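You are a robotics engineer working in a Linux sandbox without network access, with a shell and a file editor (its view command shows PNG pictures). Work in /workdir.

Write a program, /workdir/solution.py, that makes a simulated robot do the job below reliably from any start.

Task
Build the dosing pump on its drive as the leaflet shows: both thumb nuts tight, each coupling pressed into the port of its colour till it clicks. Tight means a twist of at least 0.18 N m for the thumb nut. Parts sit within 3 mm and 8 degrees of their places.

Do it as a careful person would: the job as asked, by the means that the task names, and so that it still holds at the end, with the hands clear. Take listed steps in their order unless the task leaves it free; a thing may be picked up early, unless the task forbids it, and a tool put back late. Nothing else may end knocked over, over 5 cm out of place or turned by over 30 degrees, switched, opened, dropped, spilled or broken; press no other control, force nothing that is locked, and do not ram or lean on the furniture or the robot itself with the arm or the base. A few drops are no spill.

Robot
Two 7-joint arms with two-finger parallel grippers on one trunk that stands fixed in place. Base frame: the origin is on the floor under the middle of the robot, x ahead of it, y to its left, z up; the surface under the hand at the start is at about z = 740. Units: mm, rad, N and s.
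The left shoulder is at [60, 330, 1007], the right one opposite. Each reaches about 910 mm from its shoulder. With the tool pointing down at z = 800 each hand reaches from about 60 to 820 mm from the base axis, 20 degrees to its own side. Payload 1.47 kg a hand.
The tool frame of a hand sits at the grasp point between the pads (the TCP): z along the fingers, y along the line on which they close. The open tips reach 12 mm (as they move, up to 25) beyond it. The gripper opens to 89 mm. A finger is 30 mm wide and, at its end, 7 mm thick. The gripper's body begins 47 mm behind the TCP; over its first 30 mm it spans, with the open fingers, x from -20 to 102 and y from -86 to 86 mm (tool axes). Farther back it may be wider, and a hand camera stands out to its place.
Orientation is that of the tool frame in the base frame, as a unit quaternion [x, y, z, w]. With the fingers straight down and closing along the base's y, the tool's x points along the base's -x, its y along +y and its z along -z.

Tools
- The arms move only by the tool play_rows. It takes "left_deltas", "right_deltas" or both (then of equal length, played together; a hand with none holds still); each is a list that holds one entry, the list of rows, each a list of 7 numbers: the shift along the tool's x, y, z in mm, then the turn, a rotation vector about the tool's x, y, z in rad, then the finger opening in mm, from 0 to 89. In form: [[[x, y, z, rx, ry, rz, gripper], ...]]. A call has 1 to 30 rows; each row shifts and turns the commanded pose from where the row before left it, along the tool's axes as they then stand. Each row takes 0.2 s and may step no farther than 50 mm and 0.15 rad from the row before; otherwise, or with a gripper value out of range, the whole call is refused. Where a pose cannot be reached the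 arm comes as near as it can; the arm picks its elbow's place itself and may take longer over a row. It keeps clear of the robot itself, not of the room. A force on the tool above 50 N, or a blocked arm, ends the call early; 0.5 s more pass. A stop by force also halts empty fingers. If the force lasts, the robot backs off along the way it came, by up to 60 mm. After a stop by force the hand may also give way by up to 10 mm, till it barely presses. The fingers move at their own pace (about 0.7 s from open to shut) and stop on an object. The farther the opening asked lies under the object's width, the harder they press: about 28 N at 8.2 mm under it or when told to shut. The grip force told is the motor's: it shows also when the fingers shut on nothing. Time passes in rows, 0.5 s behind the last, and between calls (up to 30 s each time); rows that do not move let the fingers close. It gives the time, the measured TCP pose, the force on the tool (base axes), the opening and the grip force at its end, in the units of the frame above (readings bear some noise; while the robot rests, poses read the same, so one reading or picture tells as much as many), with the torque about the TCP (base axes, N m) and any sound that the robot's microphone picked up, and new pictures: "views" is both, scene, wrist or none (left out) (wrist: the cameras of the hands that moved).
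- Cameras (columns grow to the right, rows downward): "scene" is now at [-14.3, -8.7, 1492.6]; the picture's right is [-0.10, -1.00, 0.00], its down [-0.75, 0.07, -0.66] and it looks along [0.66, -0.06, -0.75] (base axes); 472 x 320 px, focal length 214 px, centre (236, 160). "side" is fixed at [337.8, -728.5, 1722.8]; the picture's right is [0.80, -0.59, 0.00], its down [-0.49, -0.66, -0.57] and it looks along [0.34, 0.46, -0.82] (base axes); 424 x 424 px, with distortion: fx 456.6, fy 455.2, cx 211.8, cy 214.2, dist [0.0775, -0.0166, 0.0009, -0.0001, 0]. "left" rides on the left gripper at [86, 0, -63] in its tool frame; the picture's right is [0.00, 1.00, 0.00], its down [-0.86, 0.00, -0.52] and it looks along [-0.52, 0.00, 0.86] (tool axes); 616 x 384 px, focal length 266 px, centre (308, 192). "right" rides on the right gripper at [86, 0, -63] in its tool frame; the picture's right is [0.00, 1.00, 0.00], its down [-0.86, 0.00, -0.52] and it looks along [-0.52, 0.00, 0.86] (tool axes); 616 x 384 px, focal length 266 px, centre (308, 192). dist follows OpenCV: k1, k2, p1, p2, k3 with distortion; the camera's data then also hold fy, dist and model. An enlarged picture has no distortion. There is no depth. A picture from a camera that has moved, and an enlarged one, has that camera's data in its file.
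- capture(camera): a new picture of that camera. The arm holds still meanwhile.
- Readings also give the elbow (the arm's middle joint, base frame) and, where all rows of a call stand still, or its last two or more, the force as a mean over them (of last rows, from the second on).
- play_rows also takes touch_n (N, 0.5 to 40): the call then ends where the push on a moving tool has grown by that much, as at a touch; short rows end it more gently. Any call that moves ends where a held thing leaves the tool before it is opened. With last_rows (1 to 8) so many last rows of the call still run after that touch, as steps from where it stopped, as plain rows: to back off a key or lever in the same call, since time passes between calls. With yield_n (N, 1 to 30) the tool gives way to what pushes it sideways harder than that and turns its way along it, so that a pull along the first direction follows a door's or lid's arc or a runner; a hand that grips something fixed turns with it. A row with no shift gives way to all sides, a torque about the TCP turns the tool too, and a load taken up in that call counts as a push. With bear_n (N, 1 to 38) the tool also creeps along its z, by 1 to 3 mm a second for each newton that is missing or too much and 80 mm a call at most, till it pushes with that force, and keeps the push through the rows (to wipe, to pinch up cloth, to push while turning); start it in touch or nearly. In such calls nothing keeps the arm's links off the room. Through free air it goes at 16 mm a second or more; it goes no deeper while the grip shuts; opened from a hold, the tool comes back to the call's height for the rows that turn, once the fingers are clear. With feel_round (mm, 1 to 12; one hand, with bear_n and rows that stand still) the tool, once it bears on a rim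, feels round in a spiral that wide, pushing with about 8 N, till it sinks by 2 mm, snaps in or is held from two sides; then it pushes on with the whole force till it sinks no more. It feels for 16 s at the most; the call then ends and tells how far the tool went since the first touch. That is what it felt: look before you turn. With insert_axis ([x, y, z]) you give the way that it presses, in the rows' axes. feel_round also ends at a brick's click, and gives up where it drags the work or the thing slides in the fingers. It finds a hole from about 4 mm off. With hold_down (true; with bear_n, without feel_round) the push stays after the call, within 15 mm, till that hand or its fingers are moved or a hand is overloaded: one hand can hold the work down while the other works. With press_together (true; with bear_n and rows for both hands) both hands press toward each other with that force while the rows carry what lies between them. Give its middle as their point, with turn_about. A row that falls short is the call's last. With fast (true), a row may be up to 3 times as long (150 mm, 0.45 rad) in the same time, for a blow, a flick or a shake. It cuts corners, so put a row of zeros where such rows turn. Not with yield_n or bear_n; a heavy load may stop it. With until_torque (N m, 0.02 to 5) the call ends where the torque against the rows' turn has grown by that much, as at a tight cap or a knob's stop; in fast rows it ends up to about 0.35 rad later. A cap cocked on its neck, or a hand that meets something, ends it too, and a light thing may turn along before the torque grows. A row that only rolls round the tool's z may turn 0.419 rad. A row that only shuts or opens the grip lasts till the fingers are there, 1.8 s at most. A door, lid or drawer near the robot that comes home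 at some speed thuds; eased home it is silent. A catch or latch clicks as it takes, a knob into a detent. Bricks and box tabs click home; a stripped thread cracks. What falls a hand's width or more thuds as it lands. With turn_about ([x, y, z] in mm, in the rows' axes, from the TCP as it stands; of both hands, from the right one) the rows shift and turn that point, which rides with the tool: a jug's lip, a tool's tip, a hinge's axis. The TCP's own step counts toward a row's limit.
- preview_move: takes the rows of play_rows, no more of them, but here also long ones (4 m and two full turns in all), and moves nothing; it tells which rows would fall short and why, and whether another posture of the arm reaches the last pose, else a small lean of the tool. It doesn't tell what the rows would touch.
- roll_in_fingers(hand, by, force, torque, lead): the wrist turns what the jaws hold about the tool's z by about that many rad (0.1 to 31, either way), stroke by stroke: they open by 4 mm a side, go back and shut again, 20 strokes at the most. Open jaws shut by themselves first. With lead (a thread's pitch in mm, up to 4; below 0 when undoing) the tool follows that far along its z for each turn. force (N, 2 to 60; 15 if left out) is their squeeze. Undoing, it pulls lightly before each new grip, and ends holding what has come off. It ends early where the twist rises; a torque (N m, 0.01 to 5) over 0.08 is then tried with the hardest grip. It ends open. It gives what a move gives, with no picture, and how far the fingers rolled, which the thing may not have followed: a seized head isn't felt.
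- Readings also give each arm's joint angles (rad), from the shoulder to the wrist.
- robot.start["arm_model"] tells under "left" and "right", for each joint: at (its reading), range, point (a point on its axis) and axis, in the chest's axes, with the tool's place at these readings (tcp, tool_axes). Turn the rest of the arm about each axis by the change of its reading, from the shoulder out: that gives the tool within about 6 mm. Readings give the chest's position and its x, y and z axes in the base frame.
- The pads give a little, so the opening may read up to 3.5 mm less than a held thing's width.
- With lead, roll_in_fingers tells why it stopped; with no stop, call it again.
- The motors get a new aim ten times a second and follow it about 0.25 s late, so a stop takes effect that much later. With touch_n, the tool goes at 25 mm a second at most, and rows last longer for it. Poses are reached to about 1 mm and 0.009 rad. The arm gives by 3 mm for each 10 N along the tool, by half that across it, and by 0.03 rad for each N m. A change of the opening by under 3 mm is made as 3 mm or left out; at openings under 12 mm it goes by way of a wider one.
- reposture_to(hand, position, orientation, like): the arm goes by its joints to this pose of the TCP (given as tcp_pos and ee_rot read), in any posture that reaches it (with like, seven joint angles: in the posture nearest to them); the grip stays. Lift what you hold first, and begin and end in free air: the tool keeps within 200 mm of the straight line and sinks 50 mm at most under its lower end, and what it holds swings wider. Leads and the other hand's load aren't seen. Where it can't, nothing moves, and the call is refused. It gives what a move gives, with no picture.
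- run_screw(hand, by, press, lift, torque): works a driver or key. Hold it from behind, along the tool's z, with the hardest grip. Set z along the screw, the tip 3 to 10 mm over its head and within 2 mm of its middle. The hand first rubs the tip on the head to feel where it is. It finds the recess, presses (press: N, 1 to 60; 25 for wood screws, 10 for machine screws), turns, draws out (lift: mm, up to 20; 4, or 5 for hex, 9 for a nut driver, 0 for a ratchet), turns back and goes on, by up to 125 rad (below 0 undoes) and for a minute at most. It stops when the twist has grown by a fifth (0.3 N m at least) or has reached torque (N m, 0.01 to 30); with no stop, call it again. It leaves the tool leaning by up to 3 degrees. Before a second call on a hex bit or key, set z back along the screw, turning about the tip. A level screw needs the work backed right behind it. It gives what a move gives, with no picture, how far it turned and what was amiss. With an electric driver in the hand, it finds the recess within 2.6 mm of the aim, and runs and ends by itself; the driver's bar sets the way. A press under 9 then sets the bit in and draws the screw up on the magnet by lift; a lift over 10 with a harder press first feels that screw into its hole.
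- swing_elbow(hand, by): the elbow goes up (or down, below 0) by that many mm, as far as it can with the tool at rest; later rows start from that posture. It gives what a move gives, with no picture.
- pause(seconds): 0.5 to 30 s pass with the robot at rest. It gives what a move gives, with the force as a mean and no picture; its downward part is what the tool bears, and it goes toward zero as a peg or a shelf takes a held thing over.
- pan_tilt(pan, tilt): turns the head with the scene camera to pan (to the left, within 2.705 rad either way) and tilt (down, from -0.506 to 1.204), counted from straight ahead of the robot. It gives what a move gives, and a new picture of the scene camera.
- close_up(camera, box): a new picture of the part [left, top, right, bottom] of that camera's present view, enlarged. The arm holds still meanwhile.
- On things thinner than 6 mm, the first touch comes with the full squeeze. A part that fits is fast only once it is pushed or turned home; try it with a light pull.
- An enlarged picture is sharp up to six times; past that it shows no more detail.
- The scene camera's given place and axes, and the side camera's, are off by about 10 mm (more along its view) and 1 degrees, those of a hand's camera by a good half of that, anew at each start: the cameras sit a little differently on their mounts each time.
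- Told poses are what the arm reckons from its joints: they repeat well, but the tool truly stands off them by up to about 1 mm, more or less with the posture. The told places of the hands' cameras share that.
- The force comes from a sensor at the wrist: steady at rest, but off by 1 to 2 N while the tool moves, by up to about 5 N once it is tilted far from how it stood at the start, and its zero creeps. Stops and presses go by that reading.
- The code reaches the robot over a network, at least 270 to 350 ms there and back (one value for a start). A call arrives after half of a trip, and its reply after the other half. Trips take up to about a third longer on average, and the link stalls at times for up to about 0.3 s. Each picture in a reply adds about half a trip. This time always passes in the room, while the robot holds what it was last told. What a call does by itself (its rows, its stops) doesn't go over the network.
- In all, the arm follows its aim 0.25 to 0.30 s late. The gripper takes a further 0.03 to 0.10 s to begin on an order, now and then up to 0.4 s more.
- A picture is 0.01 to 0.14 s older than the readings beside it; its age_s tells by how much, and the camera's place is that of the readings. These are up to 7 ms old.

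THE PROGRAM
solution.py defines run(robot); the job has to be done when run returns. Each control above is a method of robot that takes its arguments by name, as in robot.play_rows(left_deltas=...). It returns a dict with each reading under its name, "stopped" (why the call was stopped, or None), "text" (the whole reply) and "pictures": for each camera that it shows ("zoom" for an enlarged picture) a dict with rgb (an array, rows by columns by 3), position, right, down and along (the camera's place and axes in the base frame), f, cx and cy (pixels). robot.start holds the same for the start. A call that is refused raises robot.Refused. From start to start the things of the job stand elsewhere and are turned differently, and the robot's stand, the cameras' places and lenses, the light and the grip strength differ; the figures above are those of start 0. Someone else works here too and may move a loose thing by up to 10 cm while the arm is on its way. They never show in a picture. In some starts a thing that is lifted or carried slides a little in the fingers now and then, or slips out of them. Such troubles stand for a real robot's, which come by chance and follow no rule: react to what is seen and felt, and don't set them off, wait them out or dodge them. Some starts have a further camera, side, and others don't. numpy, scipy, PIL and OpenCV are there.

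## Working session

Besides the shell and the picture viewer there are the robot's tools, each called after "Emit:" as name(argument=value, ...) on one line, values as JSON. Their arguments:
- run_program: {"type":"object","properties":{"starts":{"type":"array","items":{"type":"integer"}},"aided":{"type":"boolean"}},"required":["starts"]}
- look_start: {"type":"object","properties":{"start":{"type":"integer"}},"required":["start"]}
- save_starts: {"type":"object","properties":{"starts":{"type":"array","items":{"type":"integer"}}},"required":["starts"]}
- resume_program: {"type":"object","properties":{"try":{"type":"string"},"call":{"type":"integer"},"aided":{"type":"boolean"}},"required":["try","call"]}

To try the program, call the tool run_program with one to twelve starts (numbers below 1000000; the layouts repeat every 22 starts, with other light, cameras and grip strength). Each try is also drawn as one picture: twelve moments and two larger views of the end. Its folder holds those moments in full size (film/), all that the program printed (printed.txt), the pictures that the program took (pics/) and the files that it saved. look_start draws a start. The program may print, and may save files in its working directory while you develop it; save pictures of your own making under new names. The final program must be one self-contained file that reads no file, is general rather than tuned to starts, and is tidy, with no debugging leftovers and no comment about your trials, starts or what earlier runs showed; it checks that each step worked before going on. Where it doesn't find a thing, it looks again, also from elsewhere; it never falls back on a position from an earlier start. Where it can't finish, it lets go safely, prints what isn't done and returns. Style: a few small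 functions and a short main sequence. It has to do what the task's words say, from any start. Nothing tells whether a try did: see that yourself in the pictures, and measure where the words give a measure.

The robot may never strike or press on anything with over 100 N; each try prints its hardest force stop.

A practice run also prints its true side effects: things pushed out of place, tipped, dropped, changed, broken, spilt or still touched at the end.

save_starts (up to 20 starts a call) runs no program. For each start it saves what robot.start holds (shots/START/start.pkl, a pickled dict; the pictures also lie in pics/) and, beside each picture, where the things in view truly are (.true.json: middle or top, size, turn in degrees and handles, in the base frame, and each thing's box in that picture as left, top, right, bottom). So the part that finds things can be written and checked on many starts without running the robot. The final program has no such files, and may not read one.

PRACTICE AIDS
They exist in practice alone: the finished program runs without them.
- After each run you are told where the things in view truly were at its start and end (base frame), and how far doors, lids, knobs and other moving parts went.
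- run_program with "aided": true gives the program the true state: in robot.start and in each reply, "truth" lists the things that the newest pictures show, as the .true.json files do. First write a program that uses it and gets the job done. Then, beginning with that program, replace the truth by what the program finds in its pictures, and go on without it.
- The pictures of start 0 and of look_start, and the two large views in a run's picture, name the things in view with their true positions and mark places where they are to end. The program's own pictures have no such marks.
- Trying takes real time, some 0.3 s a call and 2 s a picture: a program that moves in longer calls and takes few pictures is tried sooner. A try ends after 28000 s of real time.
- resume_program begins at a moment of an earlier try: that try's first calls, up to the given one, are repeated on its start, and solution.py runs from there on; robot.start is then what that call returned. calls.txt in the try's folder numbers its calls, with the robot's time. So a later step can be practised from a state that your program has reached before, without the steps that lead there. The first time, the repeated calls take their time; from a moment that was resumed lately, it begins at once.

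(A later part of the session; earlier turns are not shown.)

```bash
cd /workdir; cat dev/src/4_find.py dev/src/3_arm.py
```

```text
# ---------------------------------------------------------------- finding things

# How well a colour class that is seen (columns) agrees with one that is expected (rows).
AGREE = np.array([[0, 0, 0, 0, 0, 0, 0],
                  [0.3, 1, -1, -1, -1, -1, -1],
                  [0, -1, 1, 0.4, -1, -1, -1],
                  [0, -1, 0.3, 1, -1, -1, -1],
                  [0, -1, 0, 0, 1, -1, -1],
                  [0, -1, 0, 0, -1, 1, 0],
                  [0, -1, 0, -0.5, -1, 0, 1],
                  [0, 0.6, -1, 1, -1, -1, -1]])
SURE = 0.88
# For each kind, large ones first: how many there are, the colours to spot it by, the turn that leaves it alike.
KINDS = {"drive": (1, [GREY], 360), "leaflet": (1, [GREY], 360), "housing": (1, [BLUE], 360),
         "cassette": (1, [RED], 360), "cover": (1, [DARK], 360), "holder": (1, [GREY], 180),
         "rotor": (1, [DARK, GREY], 90), "plate": (1, [GREY], 90), "inlet coupling": (1, [BLUE], 360),
         "outlet coupling": (1, [RED], 360), "nut": (2, [DARK, GREY], 0), "roller": (4, [ORANGE], 0)}
# Turns that only the edges tell apart.
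LOOK_ALIKE = {"drive": range(0, 360, 90), "rotor": range(-44, 45, 8)}


def resting(kind):
    """The ways a thing of this kind comes to rest on a flat top, the usual one first."""
    tips = {"roller": (0, 90), "nut": (0, 90, 180), **dict.fromkeys(PORTS, (90,))}.get(kind, (0,))
    poses = [pose(turn=(0, a * DEG, 0)) @ pose(-SHAPES[kind].middle * (0, 0, 1)) for a in tips]
    return [raised(T, -apply(T, SHAPES[kind].points)[:, 2].min()) for T in poses]


def unexplained(view, known, kind=None):
    """The view's colour classes without what the fingers and the known things cover.

    If a kind is given, its colours are kept where they show on a thing of other colours.
    """
    def covered(things):
        return cv2.dilate(np.uint8(np.any([view.paint(thing)[0] for thing in things], axis=0)), np.ones((3, 3))) > 0

    hidden = covered([*view.fingers, *known])
    if kind:
        colour = KINDS[kind][1][0]
        alike = [view.paint(thing)[0] == colour for thing in [*view.fingers, *known]]
        hidden &= (view.colours != colour) | np.any(alike, axis=0) & (colour == DARK)
    return np.where(hidden, NONE, view.colours)


def shows(view, thing, others):
    """The share of a thing's visible skin that has the thing's colours in the view."""
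    step = len(thing.shape.skin) // 1500 + 1
    skin, colours = thing.shape.skin[::step], thing.shape.colours[::step]
    seen = view.in_sight(thing, skin, others)
    x, y = view.pixels(apply(thing.pose, skin[seen])).round().astype(int).T
    weight = np.bincount(colours[seen])[colours[seen]] ** -0.5
    return np.maximum(AGREE[colours[seen], view.colours[y, x]], 0) @ weight / (weight.sum() + 1e-9)


def match(view, colours, thing, search):
    """How well a thing agrees with the colours when shifted by up to so many pixels, and the shifted thing."""
    image, shown = view.paint(thing)
    inner, outer = (cv2.dilate(image, np.ones((n, n))) > 0 for n in (5, 11))
    image[outer & ~inner] = WOOD
    y, x = (v[::len(v) // 400 + 1] for v in np.nonzero(image))
    if len(x) < 20:
        return 0, thing
    expected = image[y, x]
    weight = np.bincount(expected)[expected] ** -0.5
    shifts = np.array(list(product(range(-search, search + 1, search // 8 + 1), repeat=2)))
    seen = np.pad(colours, search)[y + search + shifts[:, 1:], x + search + shifts[:, :1]]
    scores = AGREE[expected, seen] @ weight / weight.sum()
    shift = shifts[scores > scores.max() - 0.01].mean(0)
    place = view.on_plane(view.pixels(thing.middle) + shift, thing.middle[2])
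    return scores.max() * shown, thing.moved(pose(place - thing.middle))


def best(results):
    return max(results, key=lambda result: result[0])


def spot(kind, rest, view, colours, ground):
    """Everything in a view that might be a thing of this kind resting that way on the ground, with its score."""
    _, classes, alike = KINDS[kind]
    _, _, stats, centres = cv2.connectedComponentsWithStats(np.uint8(np.isin(colours, classes)))
    patch = apply(rest, SHAPES[kind].skin[np.isin(SHAPES[kind].colours, classes)])
    footprint = np.unique(patch[:, :2].round(), axis=0)
    anchor = np.r_[footprint.mean(0), np.percentile(patch[:, 2], 70)]
    turns = range(0, 360 if abs(rest[2, 2]) < 0.5 else alike or 1, 10)
    for area, centre in zip(stats[1:, cv2.CC_STAT_AREA], centres[1:]):
        ray = view.on_plane(centre, np.arange(TABLE + 110, TABLE - 1, -1)[:, None] + anchor[2])
        level = ground[cells(ray)][np.argmax(ground[cells(ray)] >= ray[:, 2] - anchor[2] - 0.5)]
        place = view.on_plane(centre, level + anchor[2])
        scale = view.f / max(1, (place - view.eye) @ view.pose[:3, 2])
        if 0.3 < area / scale ** 2 / len(footprint) < 3.5:
            tries = [Thing(kind, yawed(a * DEG, place) @ pose(-anchor) @ rest) for a in turns]
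            yield best(match(view, colours, thing, int(area ** 0.5 / 4) + 2) for thing in tries)


def settle(thing, views, others, reaches=(5, 4, 3, 2, 1.5, 1), height=0.3):
    """The share of a thing's edges found in the views, and the thing fitted to them on its level top."""
    spread = (5, 5, height, 1e-3, 1e-3, 1e-3 if thing.round and not thing.lying else 0.2)
    motion, found = fit([(view, thing) for view in views], pose(thing.middle), spread, reaches, others)
    return found, thing.moved(motion)


def rate(thing, views, maps, known):
    """How well a thing, once fitted, agrees with the views in its edges and colours, and the fitted thing."""
    rated = []
    for turn in LOOK_ALIKE.get(thing.kind, [0]):
        found, fitted = settle(thing.moved(yawed(turn * DEG, thing.middle) @ pose(-thing.middle)), views, known)
        scores = [match(*pair, fitted, 1)[0] for pair in zip(views, maps)]
        rated.append((found + max(scores) + min(0, *scores), fitted))
    return best(rated)


def distinct(results):
    """The scored things, the best first, without those that stand in the place of a better one."""
    kept = []
    for score, thing in sorted(results, key=lambda result: -result[0]):
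        if all(norm(thing.middle - other.middle) > 12 for _, other in kept):
            kept.append((score, thing))
    return kept


def find(kind, views, known, on_things=False):
    """The things of this kind that the views show beside the known ones, or also on them; the clearest first."""
    maps = [unexplained(view, known, kind if on_things else None) for view in views]
    ground, = relief(known if on_things else [], TABLE, [0])
    rated = []
    for n, rest in enumerate(resting(kind)):
        spotted = [result for pair in zip(views, maps) for result in spot(kind, rest, *pair, ground)]
        for _, thing in distinct(result for result in spotted if result[0] > 0.3):
            score, thing = rate(thing, views, maps, known)
            rated.append((score - 0.05 * n, thing))
    LOG('  find', kind, [(round(float(s), 2), t.middle.round().tolist(), round(t.pose[2, 2])) for s, t in sorted(rated, key=lambda r: -r[0])][:7])  #dev
    return [thing for score, thing in distinct(rated) if score > SURE]


def find_leaflet(views, drive):
    """The leaflet stands somewhere behind the drive, and mostly outside the views."""
    leaflet, maps = Thing("leaflet", drive.pose @ pose((235, 0, 0))), [unexplained(v, [drive]) for v in views]
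    for search in (64, 24, 7):
        leaflet = best(match(*pair, leaflet, search) for pair in zip(views, maps))[1]
    return settle(leaflet, views, [], (20, 15, 10, 8, 6, 4, 3))[1]


# ---------------------------------------------------------------- the arms

DOWN = pose(turn=(0, np.pi, 0)) @ yawed(np.pi)
OPEN = 89


def lean_of(tool):
    """The turn that takes a tool from straight down to the way it points."""
    return unit(np.cross((0, 0, -1), tool[:3, 2])) * np.arccos(np.clip(-tool[2, 2], -1, 1))


def tool_pose(xyz, lean, heading):
    return pose(xyz, lean) @ yawed(heading) @ DOWN


class Arm:
    def __init__(self, robot, name):
        self.robot, self.name, self.side = robot, name, 1 if name == "left" else -1
        start = robot.start
        self.shoulder = np.add(start["chest position"], start["arm_model"][name]["point"][0])
        self.opening, self.aim, self.calibrated = OPEN, np.eye(4), False
        self.load = self.held = self.origin = None
        self.failed, self.wood = [], 0
        self.note(start)
        self.lens = start["pictures"][name]
        self.told_mount = self.mount = inv(self.at) @ camera_pose(self.lens)

    def note(self, reply):
        """Take in a reply. Rows add up on the commanded pose, so that is tracked beside the read one."""
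        reading = {key.removeprefix(self.name + "_"): value for key, value in reply.items()}
        self.at = pose(reading["tcp_pos"], Rotation.from_quat(reading["ee_rot"]).as_rotvec())
        self.width, self.force = reading["width"], np.array(reading["contact_force"])
        self.joints = reading["joint angles"]
        self.stopped, self.text = reply["stopped"], reply["text"]
        lag = inv(self.aim) @ self.at
        astray = self.stopped or norm(lag[:3, 3]) > 2 or norm(turn_of(lag)) > 0.02
        self.aim = self.at if astray else self.aim @ pose(lag[:3, 3] / 5, turn_of(lag) / 5)
        if self.load and self.width < self.opening + 3:
            lost, self.load = self.load, None
            raise Trouble(f"the {lost.kind} slipped out of the fingers")
        if self.load:
            self.load.pose = self.at @ self.held

    @property
    def upright(self):
        return self.at[2, 2] < -0.7

    def hold(self, thing, where):
        """From now on the thing, which is there at present, rides with the tool."""
        self.load, self.held, thing.pose = thing, inv(self.at) @ where, where

    def rows(self, poses):
        steps = [inv(a) @ b for a, b in zip([self.aim, *poses], poses)]
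        rows = [[*map(float, [*step[:3, 3], *turn_of(step), self.opening])] for step in steps]
        return {self.name + "_deltas": [rows]}

    def play(self, poses, **options):
        """Go through the poses; False where the robot ended that early."""
        for i in range(0, len(poses), 30):
            rows, self.aim = self.rows(poses[i:i + 30]), poses[i:i + 30][-1]
            self.note(self.robot.play_rows(**rows, **options))
            if self.stopped:
                return False
        return True

    def posture(self, tools):
        """For each tool pose, the joint angles with the elbow on top, and how far the wrist is from the shoulder."""
        y, z = tools[:, :3, 1], tools[:, :3, 2]
        forearm = flange = tools[:, :3, 3] - 247 * z - self.shoulder
        for _ in range(5):
            hinge = unit(np.cross(forearm, z))
            wrist = flange + 76 * np.cross(hinge, z)
            stretch, out = norm(wrist, axis=1), np.arctan2(wrist[:, 1], wrist[:, 0])
            upper, lower = (np.arccos(np.clip((a * a + stretch ** 2 - b * b) / (2 * a * stretch), -1, 1)) + bend
                            for a, b, bend in ((297.6, 351.2, 0.178), (351.2, 297.6, 0.223)))
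            rise = np.arcsin(wrist[:, 2] / stretch)
            forearm = np.c_[np.cos(rise - lower)[:, None] * np.c_[np.cos(out), np.sin(out)], np.sin(rise - lower)]
        roll = angle_about(forearm, np.c_[-np.sin(out), np.cos(out), 0 * out], hinge)
        joints = np.c_[out, np.pi / 2 - rise - upper, 0 * out, upper + lower, roll,
                       angle_about(hinge, forearm, z), angle_about(z, hinge, -y)]
        return joints * (-self.side) ** np.arange(1, 8), stretch

    def strain(self, tools):
        """How near each tool pose takes the arm to the end of its reach, to a joint's end or to a singularity."""
        joints, stretch = self.posture(tools)
        _, shoulder, _, _, roll, bend, spin = joints.T
        spin = np.maximum(abs(spin), abs(self.twist(tools)[0]))
        near = np.maximum([(stretch - 600) / 28, (0.25 - shoulder) / 0.15, (0.55 - bend) / 0.15], 0)
        beyond = (stretch > 647) | (abs(roll) > 2.3) | (spin > 2.7)
        return (near ** 2).sum(0) + (roll / 1.75) ** 4 + (spin / 1.9) ** 4 + np.where(beyond, np.inf, 0)

    def twist(self, tool):
        """The tool's heading, counted from straight out of the shoulder, and that direction."""
        wrist = tool[..., :3, 3] - 247 * tool[..., :3, 2] - self.shoulder
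        outward = np.arctan2(wrist[..., 1], wrist[..., 0])
        heading = np.arctan2(tool[..., 1, 0] + tool[..., 0, 1], tool[..., 0, 0] - tool[..., 1, 1])
        return (heading - outward + np.pi) % (2 * np.pi) - np.pi, outward

    def line(self, start, goal, step):
        a, b = (np.r_[T[:3, 3], lean_of(T), sum(self.twist(T))] for T in (start, goal))
        turn = norm(b[3:6] - a[3:6]) + abs(b[6] - a[6])
        n = int(max(norm(b[:3] - a[:3]) / step, turn / min(0.14, step / 100))) + 1
        return [tool_pose(p[:3], p[3:6], p[6]) for p in np.linspace(a, b, n + 1)[1:]]

    def move(self, goal, step=30, **options):
        return self.play(self.line(self.aim, goal, step), **options)

    def swing(self, goal, like=None):
        """Go through free air to the goal, in a posture like the given one or else with the elbow on top."""
        like = like or self.posture(goal[None])[0][0].tolist()
        try:
            self.note(self.robot.reposture_to(hand=self.name, position=goal[:3, 3].tolist(), like=like,
                                              orientation=Rotation.from_matrix(goal[:3, :3]).as_quat().tolist()))
        except self.robot.Refused:
            LOG('refused swing')  #dev
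            self.move(goal)

    def grip(self, opening):
        self.opening = opening
        self.play([self.aim] * 3)

    def push(self, force, rows=12, **options):
        """Bear straight down on what the tool touches."""
        self.play([self.aim] * rows, bear_n=force, insert_axis=(-self.at[2, :3]).tolist(), **options)

    def relax(self):
        """Make the present pose the commanded one, so that no push is left in the arm."""
        self.aim = self.at
        self.swing(self.at, list(self.joints))

    def look(self, points=None, margin=8):
        """A view from the hand's camera, enlarged round the points if any are given."""
        if points is None:
            picture = self.robot.capture(camera=self.name)["pictures"][self.name]
            wood = shades(picture["rgb"])[1]
            self.wood = self.wood if wood is None else wood
        else:
            view, size = View(self.lens, self.at @ self.mount, self.at, OPEN), np.array(self.lens["rgb"].shape[1::-1])
            pixels = np.clip(view.pixels(points), 0, size)
            half = size / 2 * np.clip(((np.ptp(pixels, axis=0) + 2 * margin) / size).max(), 1 / 6, 1)
            middle = np.clip((pixels.min(0) + pixels.max(0)) / 2, half, size - half)
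            box = np.r_[middle - half, middle + half].round(1).tolist()
            picture = self.robot.close_up(camera=self.name, box=box)["pictures"]["zoom"]
        tool = camera_pose(picture) @ inv(self.told_mount)
        return View(picture, tool @ self.mount, tool, self.width - (2 if self.load else 0), self.wood)

    def calibrate(self):
        """Learn how the camera really sits on the hand from where it sees the fingers."""
        sights = []
        for opening in (18, 50, OPEN):
            self.grip(opening)
            tips = [(x, y * (opening / 2 + 14), tip_depth(opening) - z)
                    for x, y, z in product((-16, 16), (-1, 1), (0, 30))]
            view = self.look(apply(self.at, tips), 30)
            view.pose, view.eye, view.fingers = self.mount, self.mount[:3, 3], []
            sights += [(view, finger) for finger in fingers(np.eye(4), self.width, ["finger"])]
        shifts = product(range(-14, 15, 2), range(-14, 15, 2), range(-24, 25, 3))
        guess = best_motion(sights, [pose(self.mount[:3, :3] @ shift) for shift in shifts], 2)
        motion, found = fit([(view, finger.moved(guess)) for view, finger in sights], np.eye(4),
                            (5, 5, 5, 0.02, 0.02, 0.02), (3, 2, 1.5, 1, 1, 0.7, 0.5, 0.4, 0.3, 0.3, 0.3))
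        LOG('calibrated', self.name, found)  #dev
        if found > 0.25:
            self.mount, self.calibrated = inv(motion @ guess) @ self.mount, True
```

```bash
cd /workdir; cat dev/src/1_geometry.py dev/src/2_vision.py
```

```text
"""Builds the dosing pump on its drive.

Every part has a solid model. The hand cameras find the parts by their colours and measure them by
fitting the models' edges. A part is gripped in a way that fits both where it lies and where it goes,
is measured again in the fingers together with its seat, and is lowered under a force guard.
Lengths are in mm, angles in rad, and poses are 4 x 4 matrices in the base frame.
"""
from contextlib import suppress
from dataclasses import dataclass, replace
from functools import cached_property
from itertools import product

import cv2
import numpy as np
from numpy.linalg import inv, norm
from scipy.ndimage import binary_erosion, maximum_filter1d
from scipy.spatial.transform import Rotation

DEG = np.pi / 180
TABLE = 740
NONE, WOOD, DARK, GREY, BLUE, RED, ORANGE, CREAM = range(8)


class Trouble(Exception):
    """A step did not work."""


# ---------------------------------------------------------------- geometry

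def pose(xyz=(0, 0, 0), turn=(0, 0, 0)):
    T = np.eye(4)
    T[:3, :3], T[:3, 3] = Rotation.from_rotvec(turn).as_matrix(), xyz
    return T


def yawed(angle, xyz=(0, 0, 0)):
    return pose(xyz, (0, 0, angle))


def raised(T, height):
    return pose((0, 0, height)) @ T


def apply(T, points):
    return np.asarray(points) @ T[:3, :3].T + T[:3, 3]


def turn_of(T):
    return Rotation.from_matrix(T[:3, :3]).as_rotvec()


def unit(v):
    return v / (norm(v, axis=-1, keepdims=True) + 1e-12)


def angle_about(axis, a, b):
    return np.arctan2((np.cross(a, b) * axis).sum(-1), (a * b).sum(-1))


def arc(r, start=0, end=360, at=(0, 0), n=None):
    n = n or int(abs(end - start) / 7.5)
    a = np.linspace(start, end, n + 1)[:n + (end - start < 360)] * DEG
    return np.c_[np.cos(a), np.sin(a)] * r + at


def rect(x0, x1, y0, y1, r=0):
    corners = [(x1 - r, y1 - r), (x0 + r, y1 - r), (x0 + r, y0 + r), (x1 - r, y0 + r)]
    return np.vstack([arc(r, 90 * i, 90 * i + 90, c, 6) if r else c for i, c in enumerate(corners)])


def loft(*levels):
    """A solid through outlines at rising heights; falling heights make a hole."""
    return np.array([np.c_[xy, np.full(len(xy), z)] for xy, z in levels], float)


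def prism(xy, z0, z1):
    return loft((xy, z0), (xy, z1))


def lathe(*profile, at=(0, 0)):
    return loft(*((arc(r, at=at), z) for r, z in profile))


def tube(path, r, z):
    across = unit(np.gradient(path, axis=0))[:, ::-1] * (-1, 1)
    return np.array([np.c_[p + arc(r)[:, :1] * a, z + arc(r)[:, 1]] for p, a in zip(path, across)])


class Shape:
    """Coloured solids, kept as edge samples, as voxels and as points on their skin."""

    def __init__(self, *coloured, cell=0.5):
        self.cell = cell
        solids = [(colour, solid) for colour, *group in coloured for solid in group]
        columns = zip(*(self.mesh_edges(solid) for _, solid in solids))
        start, end, left, right = (np.vstack(column) for column in columns)
        length = norm(end - start, axis=1)
        count = np.maximum(1, np.round(length / 1.2)).astype(int)
        k = np.repeat(np.arange(len(start)), count)
        share = np.concatenate([(np.arange(n) + 0.5) / n for n in count])
        self.points = start[k] + share[:, None] * (end - start)[k]
        self.tangents, self.lengths = unit(end - start)[k], (length / count)[k]
        self.normals = left[k], right[k]
        self.crease = (left[k] * right[k]).sum(1) < 0.9
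        self.box = np.array(list(product(*zip(start.min(0), start.max(0)))))
        self.middle, self.origin = self.box.mean(0), start.min(0) - 2 * cell
        voxels = np.zeros(((start.max(0) - self.origin)[::-1] / cell + 4).astype(int), np.uint8)
        for colour, solid in solids:
            for z, outline in self.slices((solid - self.origin) / self.cell):
                cv2.fillPoly(voxels[z], [np.round(outline * 16).astype(np.int32)], colour, shift=4)
        self.core = binary_erosion(voxels)
        coarse = voxels[::2, ::2, ::2]
        skin = np.nonzero((coarse > 0) & ~binary_erosion(coarse))
        self.skin, self.colours = np.c_[skin[::-1]] * 2 * self.cell + self.origin, coarse[skin]

    @staticmethod
    def mesh_edges(rings):
        """Both ends of each edge and the normals of the faces beside it."""
        after = np.roll(rings, -1, 1)
        walls = unit(np.cross(after[1:] - rings[:-1], rings[1:] - after[:-1]))
        caps = unit(np.cross(rings, after).sum(1, keepdims=True)) * np.ones_like(rings)
        faces = np.concatenate([-caps[:1], walls, caps[-1:]])
        pairs = (rings, rings[:-1]), (after, rings[1:]), (faces[:-1], walls), (faces[1:], np.roll(walls, 1, 1))
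        return [np.concatenate(pair).reshape(-1, 3) for pair in pairs]

    @staticmethod
    def slices(rings):
        if np.ptp(rings[0, :, 2]) > 1e-6:
            for j in range(rings.shape[1]):
                facing = rings[::-1, rings.shape[1] // 2 - j, :2]
                yield round(rings[0, j, 2]), np.vstack([rings[:, j, :2], facing])
            return
        for a, b in zip(rings[:-1], rings[1:]):
            low, high = sorted((a[0, 2], b[0, 2]))
            for z in range(int(np.ceil(low - 1e-6)), int(high + 1e-6) + 1) if high > low else ():
                yield z, (a + (b - a) * (z - a[0, 2]) / (b[0, 2] - a[0, 2]))[:, :2]

    def holds(self, points):
        i = np.clip(np.round((points - self.origin) / self.cell), 0, np.array(self.core.shape[::-1]) - 1)
        return self.core[tuple(np.moveaxis(i.astype(int), -1, 0)[::-1])]

    def edges_from(self, eye):
        a, b = ((n * (eye - self.points)).sum(1) > 0 for n in self.normals)
        return np.flatnonzero(np.where(self.crease, a | b, a != b))


# ---------------------------------------------------------------- the parts
# A part's origin lies at its bottom, on the axis of the shaft or pin; x points to the housing's arc.

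DECK, BARB = 55, 32.9
STUDS = [(0, 58), (0, -58)]
PINS = arc(23, 45, 405, n=4)
PORTS = {"inlet coupling": (-59, 30), "outlet coupling": (-59, -30)}
FLANGE = np.vstack([arc(4, 180, 270, (-38.8, -65.7), 6), arc(4, 270, 360, (9.9, -65.7), 6),
                    arc(53.3, -74.8, 74.8, n=30), arc(4, 0, 90, (9.9, 65.7), 6), arc(4, 90, 180, (-38.8, 65.7), 6)])


def square(half, r=0):
    return rect(-half, half, -half, half, r)


def holes(r, height, places):
    return (NONE, *(lathe((r, height), (r, 0), at=p) for p in places))


def coupling(colour):
    body = lathe((7.7, 0), (8.3, 0.6), (8.3, 17.3), (7.7, 17.9), (3.5, 17.9), (3.5, 22),
                 (4.5, 22), (3.15, 27), (4.5, 27), (3.15, BARB))
    return Shape((GREY, lathe((2.9, -13.9), (3.9, -12.9), (3.9, 0))), (colour, body))


SHAPES = {
    "drive": Shape(
        (DARK, prism(rect(-12, 12, -100, 100), 0, 4)),
        (GREY, prism(rect(-85.5, 63.5, -77.7, 77.7), 0, DECK - 0.2),
         loft((square(3.7), DECK), (square(3.7), DECK + 16.4), (square(2.4), DECK + 17.9)),
         *(lathe((2.8, DECK), (2.8, DECK + 46.5), (2, DECK + 47.3), at=p) for p in STUDS)),
        (DARK, *(prism(rib, DECK, DECK + 4.4) for rib in (
            rect(-78, -75, -19.7, 19.7), rect(-72.5, -48.9, 51.5, 55), rect(-72.5, -48.9, -55, -51.5))))),
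    "rotor": Shape(
        (DARK, lathe((32, 0), (32, 3.4)), prism(square(7.3, 2), 3.4, 20.2),
         *(lathe((2.45, 3.4), (2.45, 24.8), (1.3, 26), at=p) for p in PINS)),
        (NONE, prism(square(4.45), 20.2, 0))),
    "roller": Shape(
        (ORANGE, lathe((8.5, 0), (8.9, 0.4), (8.9, 15.6), (8.5, 16))),
        (NONE, lathe((4.1, 16), (2.75, 14.8), (2.75, 1.2), (4.1, 0)))),
    "plate": Shape(
        (GREY, prism(square(23.4, 7.1), 0, 3.6), lathe((7.9, 3.6), (7.9, 17.7), (6, 20))), holes(3.1, 3.6, PINS)),
    "housing": Shape(
        (BLUE, prism(np.vstack([FLANGE, (-42.8, 42.5), arc(42.5, 90, -90, n=36), (-42.8, -42.5)]), 0, 27)),
        holes(3.4, 27, STUDS)),
    "cassette": Shape(
        (CREAM, tube(np.vstack([(-45, -37.3), arc(37.3, -90, 90), (-45, 37.3)]), 4, 11.8)),
        (DARK, prism(rect(-72.8, -45, -50, 50, 3), 0, 23.4)),
        *((c, lathe((12.5, 23), (12.5, 24), at=p)) for c, p in zip((BLUE, RED), PORTS.values())),
        holes(3.95, 24, PORTS.values())),
    "cover": Shape(
        (GREY, prism(FLANGE, 0, 5.1)), (DARK, lathe((14.6, 5.1), (14.6, 20))),
        holes(3.4, 5.1, STUDS), holes(8.9, 20, [(0, 0)])),
    "nut": Shape((DARK, lathe((7.3, 0), (7.3, 6), (12.65, 6), (12.3, 17))), holes(3.15, 17, [(0, 0)])),
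    "inlet coupling": coupling(BLUE),
    "outlet coupling": coupling(RED),
    "holder": Shape((GREY, prism(rect(-20, 20, -50, 50, 3), 0, 22)), holes(4.8, 22, [(0, 28), (0, -28)])),
    "leaflet": Shape((GREY, loft((rect(0, 130, -210, 210), 0), (rect(126, 130, -210, 210), 265))), cell=2),
    "finger": Shape((DARK, prism(rect(-14.55, 14.55, -38, -1.05, 2.8), 0, 2),
                     prism(rect(-15.6, 15.6, -39, 0.3, 3.6), 2, 6.95),
                     prism(rect(-7.3, 7.3, -44, -7.65, 5.3), 6.95, 13.95))),
    "knuckle": Shape((DARK, loft((rect(-18, 18, -75, -40), 0), (rect(-18, 18, -75, -33), 8),
                                 (rect(-18, 18, -75, -33), 18), (rect(-18, 18, -75, -55), 42)))),
}


@dataclass(eq=False)
class Thing:
    kind: str
    pose: np.ndarray
    on: str = None

    @property
    def shape(self):
        return SHAPES[self.kind]

    @property
    def middle(self):
        return apply(self.pose, self.shape.middle)

    @property
    def round(self):
        return self.kind in ("roller", "nut", *PORTS)

    @property
    def lying(self):
        return abs(self.pose[2, 2]) < 0.5

    def moved(self, by):
        return replace(self, pose=by @ self.pose)


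def tip_depth(opening):
    """How far the fingertips reach beyond the TCP."""
    return np.sqrt(55 ** 2 - (opening / 2 - 9) ** 2) - 29.6


def fingers(tool, opening, pieces=("finger", "knuckle")):
    upright = pose((0, opening / 2, tip_depth(opening)), (np.pi / 2, 0, 0)) @ pose(turn=(0, np.pi, 0))
    return [Thing(piece, tool @ yawed(a) @ upright) for piece in pieces for a in (0, np.pi)]


# ---------------------------------------------------------------- pictures

SIGHT_STEPS = np.cumsum(np.linspace(0.4, 2.5, 70)) + 0.5
FINE = (1, 0.7, 0.5, 0.4, 0.3, 0.3)


def camera_pose(picture):
    axes = Rotation.from_matrix(np.c_[picture["right"], picture["down"], picture["along"]])
    return pose(picture["position"], axes.as_rotvec())


def shades(rgb):
    """How light, red and blue each pixel is on a log scale, and the same for the table's wood if enough of it shows."""
    r, g, b = np.log(cv2.GaussianBlur(np.float32(rgb), (0, 0), 0.8) + 8).transpose(2, 0, 1)
    shade, warm = np.array([(r + g + b) / 3, r - g, b - g]), (r - b > 0.3) & (g > 3.9)
    return shade, np.median(shade[:, warm], axis=1)[:, None, None] if warm.mean() > 0.12 else None


class View:
    """A picture with the pose of its camera, the fingers that stand in it and the shade of the table's wood."""

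    def __init__(self, picture, camera, tool, opening, wood=0):
        self.rgb, self.f, self.wood = picture["rgb"], picture["f"], wood
        self.centre = np.array([picture["cx"], picture["cy"]]) - 0.5
        self.pose, self.eye, self.tool = camera, camera[:3, 3], tool
        self.fingers = fingers(tool, opening)
        self.smoothed = {}

    @cached_property
    def colours(self):
        """Each pixel's colour class, judged against the wood of the table."""
        light, red, blue = shades(self.rgb)[0] - self.wood
        dull = blue - np.maximum(light, 0) / 4 > 0.1
        tests = (red < -0.28) & (blue > 0.45), (red > 0.25) & (blue > 0.1), red > 0.14, (light < -0.9) | dull & (light < -0.4), dull
        return np.select(tests, (BLUE, RED, ORANGE, DARK, GREY), WOOD).astype(np.uint8)

    def paint(self, thing):
        """The colour classes that a thing would show, and the share of it that is in the picture."""
        pixels = self.pixels(apply(thing.pose, thing.shape.skin))
        shown = self.within(pixels, 0)
        image = np.zeros(self.rgb.shape[:2], np.uint8)
        image[tuple(pixels[shown].round().astype(int).T[::-1])] = thing.shape.colours[shown]
        gap = int(4 * thing.shape.cell * self.f / norm(thing.middle - self.eye)) | 1
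        return cv2.morphologyEx(image, cv2.MORPH_CLOSE, np.ones((gap, gap))), shown.mean()

    def pixels(self, points):
        p = apply(inv(self.pose), points)
        return p[..., :2] / np.maximum(p[..., 2:], 1) * self.f + self.centre

    def on_plane(self, pixel, z):
        ray = self.pose[:3, :3] @ np.append((pixel - self.centre) / self.f, 1)
        return self.eye + ray * (z - self.eye[2]) / ray[2]

    def within(self, pixels, margin=3):
        return ((pixels > margin) & (pixels < np.array(self.rgb.shape[1::-1]) - 1 - margin)).all(-1)

    def visible(self, thing, others, outline=False):
        """The edge samples of a thing that neither it nor the others hide, or only those on its outline."""
        i = thing.shape.edges_from(apply(inv(thing.pose), self.eye))
        return i[self.in_sight(thing, thing.shape.points[i], others, outline)]

    def in_sight(self, thing, points, others, outline=False):
        points = apply(thing.pose, points)
        rays = points[:, None] + unit(self.eye - points)[:, None] * SIGHT_STEPS[:, None]
        clear = self.within(self.pixels(points))
        if outline:
            clear &= ~thing.shape.holds(apply(inv(thing.pose), 2 * points[:, None] - rays)).any(1)
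        for other in [thing, *others, *self.fingers]:
            if norm(other.middle - thing.middle) < 250:
                clear[clear] = ~other.shape.holds(apply(inv(other.pose), rays[clear])).any(1)
        return clear

    def project(self, thing, i):
        """Edge samples in space and in the picture, the way across them there, and the pixels to a mm."""
        points = apply(thing.pose, thing.shape.points[i])
        pixels = self.pixels(points)
        along = self.pixels(points + thing.shape.tangents[i] @ thing.pose[:3, :3].T * 0.1) - pixels
        return points, pixels, unit(along)[:, ::-1] * (1, -1), self.f / np.median(apply(inv(self.pose), points)[:, 2])

    def sample(self, pixels, blur):
        if blur not in self.smoothed:
            self.smoothed[blur] = cv2.GaussianBlur(np.sqrt(self.rgb + np.float32(8)) * 16, (0, 0), blur)
        return cv2.remap(self.smoothed[blur], np.float32(pixels), None, cv2.INTER_LINEAR,
                         borderMode=cv2.BORDER_REPLICATE)

    def nearest_edge(self, pixels, across, reach):
        """How far from each pixel, along the given direction, an edge lies, and how strong it is."""
        blur = max(0.8, round(reach / 6, 1))
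        t, dt = np.linspace(-1.5 * reach - 1, 1.5 * reach + 1, 33, retstep=True)
        line, along = pixels[:, None] + t[:, None] * across[:, None], across[:, None, ::-1] * (1.5, -1.5)
        profile = sum(self.sample(line + k * along, blur) for k in (-1, 0, 1)) / 3
        k = max(1, round(0.7 / dt))
        slope = norm(profile[:, 2 * k:] - profile[:, :-2 * k], axis=2) / (2 * k * dt) * (blur + 0.8)
        a, b, c, t = slope[:, :-2], slope[:, 1:-1], slope[:, 2:], t[k + 1:-k - 1]
        peaks = b * (b >= a) * (b > c)
        best = (np.minimum(peaks, 25 + 0.1 * peaks) * np.exp(-1.1 * (t / reach) ** 2)).argmax(1)
        a, b, c, strength = (v[np.arange(len(best)), best] for v in (a, b, c, peaks))
        return t[best] + dt * np.clip(0.5 * (a - c) / np.minimum(a - 2 * b + c, -1e-6), -1, 1), strength


def best_motion(sights, motions, slack, others=()):
    """Of the given motions, the one that brings the things' outlines within slack of the clearest edges."""
    motions, score = np.array(motions), np.zeros(len(motions))
    for view, thing in sights:
        i = view.visible(thing, others, outline=True)
        i = i[::len(i) // 200 + 1]
        if len(i):
            points, _, across, scale = view.project(thing, i)
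            pixels = view.pixels(points @ motions[:, :3, :3].transpose(0, 2, 1) + motions[:, None, :3, 3])
            blur = max(0.8, round(slack * scale / 2, 1))
            a, b = (view.sample(pixels + k * blur * across, blur) for k in (-1, 1))
            score += np.tanh(norm(a - b, axis=2) / 80) @ thing.shape.lengths[i]
    return motions[score.argmax()]


def edge_terms(view, thing, i, frame, reach):
    """Per edge sample: its error in mm, that error's slope over a motion in the frame, and its weight."""
    points, pixels, across, scale = view.project(thing, i)
    reach = max(reach, 1.5 / scale)
    error, strength = view.nearest_edge(pixels, across, reach * scale)
    slope = np.c_[across, -(across * (pixels - view.centre)).sum(1) / view.f]
    slope = slope @ view.pose[:3, :3].T @ frame[:3, :3]
    trust = np.minimum(strength / 20, 1) ** 2 * (strength > 4) / (1 + (2 * error / scale / reach) ** 2) ** 2
    return error / scale, np.c_[slope, np.cross(apply(inv(frame), points), slope)], trust, reach


def fit(sights, frame, spread, reaches, others=()):
    """The motion that lays the things' edges on those in their views, and the share of edges found.

    The spread tells how far that motion may go along and about the axes of the frame.
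    """
    x, prior, found = np.zeros(6), 1 / np.square(spread), 0
    for n, reach in enumerate(reaches):
        motion = frame @ pose(x[:3], x[3:]) @ inv(frame)
        if n % 3 == 0:
            samples = [view.visible(thing.moved(motion), others, reach > 2.5) for view, thing in sights]
        normal, gradient, found, total = np.diag(prior), -prior * x, 0, 1e-9
        for (view, thing), i in zip(sights, samples):
            if len(i):
                error, slope, trust, used = edge_terms(view, thing.moved(motion), i, frame, reach)
                lengths = thing.shape.lengths[i]
                weight = trust * lengths / 15 / (0.06 + 0.08 * used) ** 2
                normal, gradient = normal + slope.T * weight @ slope, gradient + slope.T @ (weight * error)
                found, total = found + trust @ lengths, total + lengths.sum()
        x = x + np.linalg.solve(normal, gradient)
    return frame @ pose(x[:3], x[3:]) @ inv(frame), found / total
```

```bash
cd /workdir; cat dev/src/5_plan.py; cat dev/build.sh dev/tail.py dev/resume.py dev/ed.py; ls dev; ls
```

```text
# ---------------------------------------------------------------- choosing a grip

# Where each kind is gripped: x, y, the way the jaws close (None for any), the width, from and to what height.
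GRIPS = {"rotor": [(0, 0, a, 51, 7, 25) for a in (45, 135)],
         "roller": [(0, 0, None, 18, 3.5, 15.5)],
         "plate": [(0, 0, None, 16, 8, 18)],
         "housing": [(-20, y, 90, 27.5, 10, 27) for y in (-56.2, 56.2)]
         + [(46.7 * np.cos(a * DEG), 46.7 * np.sin(a * DEG), a, 13.6, 10, 27) for a in (-50, -25, 0, 25, 50)],
         "cassette": [(-59, 0, 0, 28, 8.5, 23.5)],
         "cover": [(0, 0, None, 30, 7.5, 19.5)],
         "nut": [(0, 0, None, 25.7, 6, 16.5)],
         **dict.fromkeys(PORTS, [(0, 0, None, 16.8, 3, 17.5), (0, 0, None, 9, 22, 28)])}
LEANS = (0, -10, 10, -15, 15, -25, 20, 25, 30, 40)
PICK_GAP, RELEASE_GAP = 9, 5
MARGINS, CRAMPED = (1, 3, 5, 10), (np.inf, 6, 1.5, 0.3)
LINE_OF_SIGHT = np.linspace((16, 0, -10), (86, 0, -108), 12)
GRID = np.array([(0, -1000), (1300, 800)])


def block(x0, x1, y, z0, z1, step):
    """Points on the faces of a box."""
    axes = [np.linspace(a, b, int((b - a) / step) + 2) for a, b in ((x0, x1), (-y, y), (z0, z1))]
    points = np.array(list(product(*axes)))
    return points[((points == points.min(0)) | (points == points.max(0))).any(1)]


def hand_points(opening):
    """Points on the fingers, the gripper, its camera and the wrist, in the tool's frame."""
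    pieces = [apply(f.pose, f.shape.points[::5] if f.kind == "finger" else f.shape.skin[::70])
              for f in fingers(np.eye(4), opening)]
    return np.vstack([*pieces, block(-20, 20, opening / 2 + 42, -80, -47, 10), block(60, 104, 18, -85, -47, 10),
                      block(-55, 55, 55, -290, -85, 30)])


def relief(things, level, margins):
    """For each margin, a map of the greatest height within that distance."""
    top = np.full(GRID[1] - GRID[0], level, np.float32)
    for thing in things:
        points = apply(thing.pose, thing.shape.skin)
        np.maximum.at(top, cells(points), points[:, 2])
    top = cv2.morphologyEx(top, cv2.MORPH_CLOSE, np.ones((5, 5)))
    discs = [cv2.getStructuringElement(cv2.MORPH_ELLIPSE, (2 * m + 1,) * 2) for m in margins]
    return [cv2.dilate(top, disc) for disc in discs]


def cells(points):
    index = np.clip(points[..., :2] - GRID[0] + 0.5, 0, GRID[1] - GRID[0] - 1).astype(int)
    return index[..., 0], index[..., 1]


def overlaps(tools, points, maps):
    """For each map and tool pose, how far the points that ride with the tool dip under the map."""
    points = points @ tools[:, :3, :3].transpose(0, 2, 1) + tools[:, None, :3, 3]
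    index = cells(points)
    return np.array([(top[index] - points[..., 2]).max(1) for top in maps])


def pose_costs(arm, tools, opening, maps, rise):
    """How awkward each tool pose is, for the arm and for the room round the hand."""
    shape, tools = tools.shape[:-2], tools.reshape(-1, 4, 4)
    cost, points = np.maximum(arm.strain(tools), arm.strain(raised(tools, rise))), hand_points(opening)
    for i in np.array_split(np.flatnonzero(np.isfinite(cost)), len(cost) // 1000 + 1):
        cost[i] += np.where(overlaps(tools[i], points, maps).T > -0.5, CRAMPED, 0).sum(1)
        cost[i] += 4 * (overlaps(tools[i], LINE_OF_SIGHT, maps[:1])[0] > 0)
    for failed in arm.failed:
        cost += 8 * (norm((tools - failed)[:, :3] * (30, 30, 30, 1), axis=(1, 2)) < 15)
    return cost.reshape(shape)


def sites(thing):
    """Where a thing can be pinched as it lies: the line that the pads touch, ways to close, width, tip height."""
    bottom, axis = apply(thing.pose, thing.shape.points)[:, 2].min(), thing.pose[:3, 2]
    along = np.arctan2(axis[1], axis[0]) + np.array([0, np.pi])
    for x, y, way, width, low, high in GRIPS[thing.kind]:
        line = apply(thing.pose, [(x, y, z) for z in np.arange(low, high)])
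        if thing.lying:
            yield from ((line, along + np.pi / 2, width, bottom + height) for height in (2, 5))
        else:
            ways = np.arange(0, 360, 15) if way is None else np.array([way, way + 180])
            yield line, np.arctan2(*thing.pose[1::-1, 0]) + ways * DEG, width, max(line[:, 2].min(), bottom + 2)
    if thing.lying:
        yield thing.middle + np.outer(range(-3, 4), (0, 0, 1)), along, np.ptp(thing.shape.box[:, 2]), bottom + 2


def fingertips(point, way, lean, offset, height):
    """The pose of the tips of fingers that close that way over a point, leaning and set off along the pads."""
    depth = (12.2 + offset * np.sign(lean)) * abs(np.sin(lean * DEG)) + 6.4 * np.cos(lean * DEG) + 3.6
    pivot = yawed(way - np.pi / 2, (*point[:2], height + depth))
    return pivot @ pose(turn=(0, -lean * DEG, 0)) @ DOWN @ pose((-offset, 0, 10))


def grips(thing):
    """Ways to grip a thing as it lies: per width, the tool's poses in the thing's frame and how poorly each holds."""
    body = apply(thing.pose, thing.shape.points[::7])
    for line, ways, width, tip_height in sites(thing):
        tools, costs = [], []
        for way, lean, offset in product(ways, LEANS, (0, -4, 4, -8, 8, -11, 11)):
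            tips = fingertips(line.mean(0), way, lean, offset, tip_height)
            x, _, z = apply(inv(tips), line).T
            touching = np.sum((abs(x) < 14) & (z < -2))
            x, y, z = apply(inv(tips), body).T
            if touching > 3 and not np.any((abs(x) < 16) & (z < 0) & (abs(abs(y) - width / 2 - 4.5) < 2.5)):
                tools.append(tips @ pose((0, 0, -tip_depth(width))))
                costs.append((lean / 20) ** 2 + (offset / 7) ** 2 + 6 / touching + 4 * (width < 10))
        if tools:
            yield width, inv(thing.pose) @ np.array(tools), np.array(costs)


@dataclass
class Plan:
    """A carry from start to goal, both poses of the part. The grip is the tool's pose in the part's frame."""
    cost: float = np.inf
    arm: Arm = None
    width: float = 0
    grip: np.ndarray = None
    start: np.ndarray = None
    goal: np.ndarray = None


def cheapest(plans):
    return min(plans, key=lambda plan: plan.cost)


def plans(arms, thing, starts, goals, goal_costs, maps):
    """For each of the thing's start poses, the best plan to carry it to one of the goals."""
    starts, goals, found = np.array(starts), np.array(goals), [Plan()] * len(starts)
    for arm, (width, held, costs) in product(arms, grips(thing)):
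        picks = costs + pose_costs(arm, starts[:, None] @ held, width + PICK_GAP, maps, 45)
        usable = np.isfinite(picks).any(0)
        if usable.any():
            picks, held = picks[:, usable], held[usable]
            places = pose_costs(arm, goals[:, None] @ held, width + RELEASE_GAP, maps, 20) + np.c_[goal_costs]
            for n, total in enumerate(picks + places.min(0)):
                j = total.argmin()
                plan = Plan(total[j], arm, width, held[j], starts[n], goals[places[:, j].argmin()])
                found[n] = cheapest([found[n], plan])
    return found


def nudges(arms, thing, others):
    """Ways to push a thing into the open with the back of the shut fingers: merit, arm, tool pose and shift."""
    *maps, crowded = relief(others, TABLE, [*MARGINS, 30])
    body = apply(thing.pose, thing.shape.points[::7])
    core, bottom = 0.8 * body + 0.2 * thing.middle, body[:, 2].min()
    for angle, far in product(np.arange(0, 360, 15) * DEG, (25, 50, 80)):
        way = yawed(angle)[:3, 0]
        path, end = np.array([pose(way * s) for s in np.linspace(0, far, 9)]), core + way * far
        if overlaps(path[1:], core, maps[:1]).max() > 0 or maps[0][cells(end)].min() < bottom - 3:
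            continue
        behind = thing.middle + way * (((body - thing.middle) @ way).min() - 18)
        choices = product((angle, angle + np.pi), (0, -20, 20, -35, 35), (0, -8, 8, -13, 13), bottom + np.array([3, 6]))
        tips = np.array([fingertips(behind, *choice) for choice in choices])
        x, _, z = np.transpose([apply(inv(T), body) for T in tips], (2, 0, 1))
        met = np.mean((abs(x) < 15) & (z < 0), axis=1)
        tools = tips @ pose((0, 0, -tip_depth(0)))
        for arm in arms:
            costs = pose_costs(arm, path[::4, None] @ tools, 0, maps, 45).max(0) + 1 / (met + 1e-3) ** 2
            total = costs.min() + 20 * np.mean(crowded[cells(end)] > end[:, 2]) + far / 40
            if np.isfinite(total):
                yield -total, arm, tools[costs.argmin()], way * (far + 8)
#!/bin/bash
# build.sh [extra files...] : dev build;  build.sh final : tidy build
cd /workdir/dev
if [ "$1" = final ]; then cat src/[0-9]*.py | grep -v '#dev$' > ../solution.py
else cat src/[0-9]*.py "$@" tail.py > ../solution.py; fi
(cat src/[0-9]*.py; printf '\ndef LOG(*a): print(*["%%.2f" %% x if isinstance(x, (float, np.floating)) else x for x in a])\ndef NOTE(*a): pass\ndef MARK(*a): pass\n') > sol.py
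python3 -m py_compile ../solution.py && wc -l ../solution.py


# ---------------------------------------------------------------- dev recorder
import pickle as _pickle, time as _time, traceback as _tb
np.set_printoptions(precision=2, suppress=True, linewidth=170)
class _Rec:
    def __init__(s, robot):
        s._r, s.Refused, s.start, s.log, s.notes, s.marks = robot, robot.Refused, robot.start, [], [], []
        s.log.append(('start', {}, s.pack(robot.start)))
    @staticmethod
    def pack(r):
        r = dict(r)
        if 'pictures' in r:
            r['pictures'] = {k: {**p, 'rgb': cv2.imencode('.png', p['rgb'])[1]} for k, p in r['pictures'].items()}
        return r
    def __getattr__(s, name):
        def call(**kw):
            try:
                r = getattr(s._r, name)(**kw)
            except s.Refused as e:
                s.log.append((name, kw, str(e))); raise
            s.log.append((name, kw, s.pack(r)))
            for p in r.get('pictures', {}).values(): _IDS[id(p['rgb'])] = len(s.log) - 1
            s.last = r
            return r
        return call
_run, _IDS, _LINES = run, {}, []
REC = None
def LOG(*a):
    _LINES.append(' '.join(['[%d]' % (len(REC.log) - 1)] + ['%.2f' % x if isinstance(x, (float, np.floating)) else str(x) for x in a]))
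def NOTE(tag, view, things):
    REC.notes.append(dict(tag=tag, wood=view.wood, call=_IDS.get(id(view.rgb)), pose=view.pose, tool=view.tool, fingers=[(f.kind, f.pose) for f in view.fingers], things=[(t.kind, t.pose.copy(), t.on) for t in things]))
def MARK(bench, step):
    REC.marks.append(dict(call=len(REC.log) - 1, step=step, things=[(t.kind, t.pose.copy(), t.on) for t in bench.things], arms=[{k: v for k, v in vars(a).items() if k not in ('robot', 'load', 'lens')} | {'lens': {k: v for k, v in a.lens.items() if k != 'rgb'}} for a in bench.arms], busy=[a.name for a in bench.busy]))
def run(robot):
    global REC
    REC = _Rec(robot); t = _time.process_time()
    try:
        _run(REC)
    except Exception:
        LOG(_tb.format_exc()); print(_tb.format_exc()[-300:])
    finally:
        _pickle.dump(REC.log, open('log.pkl', 'wb'))
        _pickle.dump((REC.notes, REC.marks), open('notes.pkl', 'wb'))
        open('dev.txt', 'w').write('\n'.join(_LINES) + '\n')
        print('calls', len(REC.log), 'cpu %.0f' % (_time.process_time() - t))
SKIP = 0
if 'RESUME' in globals():
    import base64 as _b
    _M = _pickle.loads(_b.b64decode(RESUME)); SKIP = _M['step'] + 1
    def _init(s, robot):
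        s.arms = []
        for d in _M['arms']:
            a = Arm.__new__(Arm); vars(a).update(d); a.robot = robot; a.load = None; a.failed = []; a.calibrated = True; a.wood = d.get("wood", 0)
            a.lens = {**d['lens'], 'rgb': np.zeros((384, 616, 3), np.uint8)}; s.arms.append(a)
        s.things = [Thing(*t) for t in _M['things']]; s.busy = {a for a in s.arms if a.name in _M['busy']}
    Bench.__init__ = _init
    _survey = Bench.survey
    def _once(s, *w):
        Bench.survey = _survey
    Bench.survey = _once
"""resume.py run step -> builds solution.py that goes on after that step; prints try and call"""
import sys,base64,subprocess
from show import *
L,N,M=notes(sys.argv[1]); m=next(m for m in M if m['step']==int(sys.argv[2]))
for a in m['arms']:
    a['lens']={k:v for k,v in a.get('lens',L[0][2]['pictures'].get(a['name'])).items() if k!='rgb'} if 'lens' not in a else {k:v for k,v in a['lens'].items() if k!='rgb'}
open('/tmp/res.py','w').write('\nRESUME = %r\n'%base64.b64encode(pickle.dumps(m)))
subprocess.run(['/workdir/dev/build.sh','/tmp/res.py',*sys.argv[3:]]); print(rundir(sys.argv[1]),m['call'])
def sub(f,a,b):
    p='/workdir/dev/src/'+f; s=open(p).read(); assert s.count(a)==1,(f,a,s.count(a)); open(p,'w').write(s.replace(a,b))
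ba.py
ba2.py
base.py
brief.py
build.sh
calls.py
drive0.pkl
ed.py
feels.py
finger.pkl
grid.py
kin.py
m_drive.py
m_finger.py
m_parts.py
m_parts2.py
mk_surveys.py
mock.py
multi.py
off.py
resume.py
see.py
sheet.py
show.py
sol.py
src
surveys.pkl
t_calib.py
t_drive.py
t_find.py
t_inspect.py
t_inspect2.py
t_plan.py
tail.py
truth.py
worlds0.pkl
worlds1.pkl
x_survey.py
__pycache__
dev
pics
runs
shots
solution.py
start0
```

```bash
cd /workdir; cat dev/show.py; cat dev/multi.py; ls /tmp/*.py; cat /tmp/x.py; python3 dev/multi.py 2 1.0 35_22:38,39,120,121
```

```text
"""show.py run sel [cols] [scale]: overlays of noted views; sel = call numbers / tags, comma separated, or a-b"""
import sys; sys.path.insert(0,'/workdir/dev')
from off import *
from sol import *
def rundir(r):
    r=str(r)
    if '_' not in r: r=f'{int(r):03d}_*'
    else: a,b=r.split('_'); r=f'{int(a):03d}_start{b.replace("start","")}'
    return sorted(glob.glob(f'/workdir/runs/{r}'))[0].split('/')[-1]
def notes(run):
    run=rundir(run); L=load(run); N,M=pickle.load(open(f'/workdir/runs/{run}/notes.pkl','rb'))
    return L,N,M
def view_of(L,n):
    p=next(iter(unpack(L[n['call']][2])['pictures'].values()))
    w=shades(p['rgb'])[1]; v=View(p,n['pose'],n['tool'],50,n.get('wood',0 if w is None else w)); v.fingers=[Thing(*f) for f in n['fingers']]
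    return v,[Thing(*t) for t in n['things'] if t[0]!='shaft']
def chosen(sel,n):
    for s in sel.split(','):
        if s==n['tag'] or s==str(n['call']): return True
        if '-' in s and int(s.split('-')[0])<=n['call']<=int(s.split('-')[1]): return True
if __name__=='__main__':
    L,N,M=notes(sys.argv[1]); ims=[]
    s=float(sys.argv[4]) if len(sys.argv)>4 else 1
    for n in N:
        if chosen(sys.argv[2],n):
            v,things=view_of(L,n)
            im=overlay(v,[t for t in things if norm(t.middle-v.eye)<450 or n['tag']=='survey'],max(1,int(s)),gamma=0.75)
            cv2.putText(im,f"{n['call']} {n['tag']}",(5,20),0,.7,(255,0,255),2); ims.append(im)
    sheet(ims,'/tmp/s.png',int(sys.argv[3]) if len(sys.argv)>3 else 3,min(s,1)); print(len(ims))
"""multi.py cols scale run:call ... overlays from several runs"""
import sys; sys.path.insert(0,'/workdir/dev')
from show import *
ims=[]; cache={}
for a in sys.argv[3:]:
    r,cs=a.split(':'); L,N,M=notes(r)
    for c in cs.split(','):
        ns=[n for n in N if n['call']==int(c)]
        if ns:
            v,things=view_of(L,ns[-1]); im=overlay(v,[t for t in things if norm(t.middle-v.eye)<450],1,gamma=.75)
        else: im=np.ascontiguousarray((255*(next(iter(unpack(L[int(c)][2])['pictures'].values()))['rgb']/255.)**.75).astype(np.uint8))
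        cv2.putText(im,f"{r} {c}",(5,20),0,.7,(255,0,255),2); ims.append(im)
sheet(ims,'/tmp/s.png',int(sys.argv[1]),float(sys.argv[2]))
/tmp/a.py
/tmp/e1.py
/tmp/e2.py
/tmp/e3.py
/tmp/e4.py
/tmp/q.py
/tmp/res.py
/tmp/t.py
/tmp/x.py

_build, _first = build, [True]
def build(bench, seat):
    if _first.pop() if _first else False:
        for a in bench.arms:
            a.note(a.robot.start); a.aim = a.at; a.opening = round(a.width)
        bench.busy = set(bench.arms)
        bench.things = [t for t in bench.things if t.kind != seat.kind]
        LOG('first', inspect(bench, seat))
    _build(bench, seat)
```

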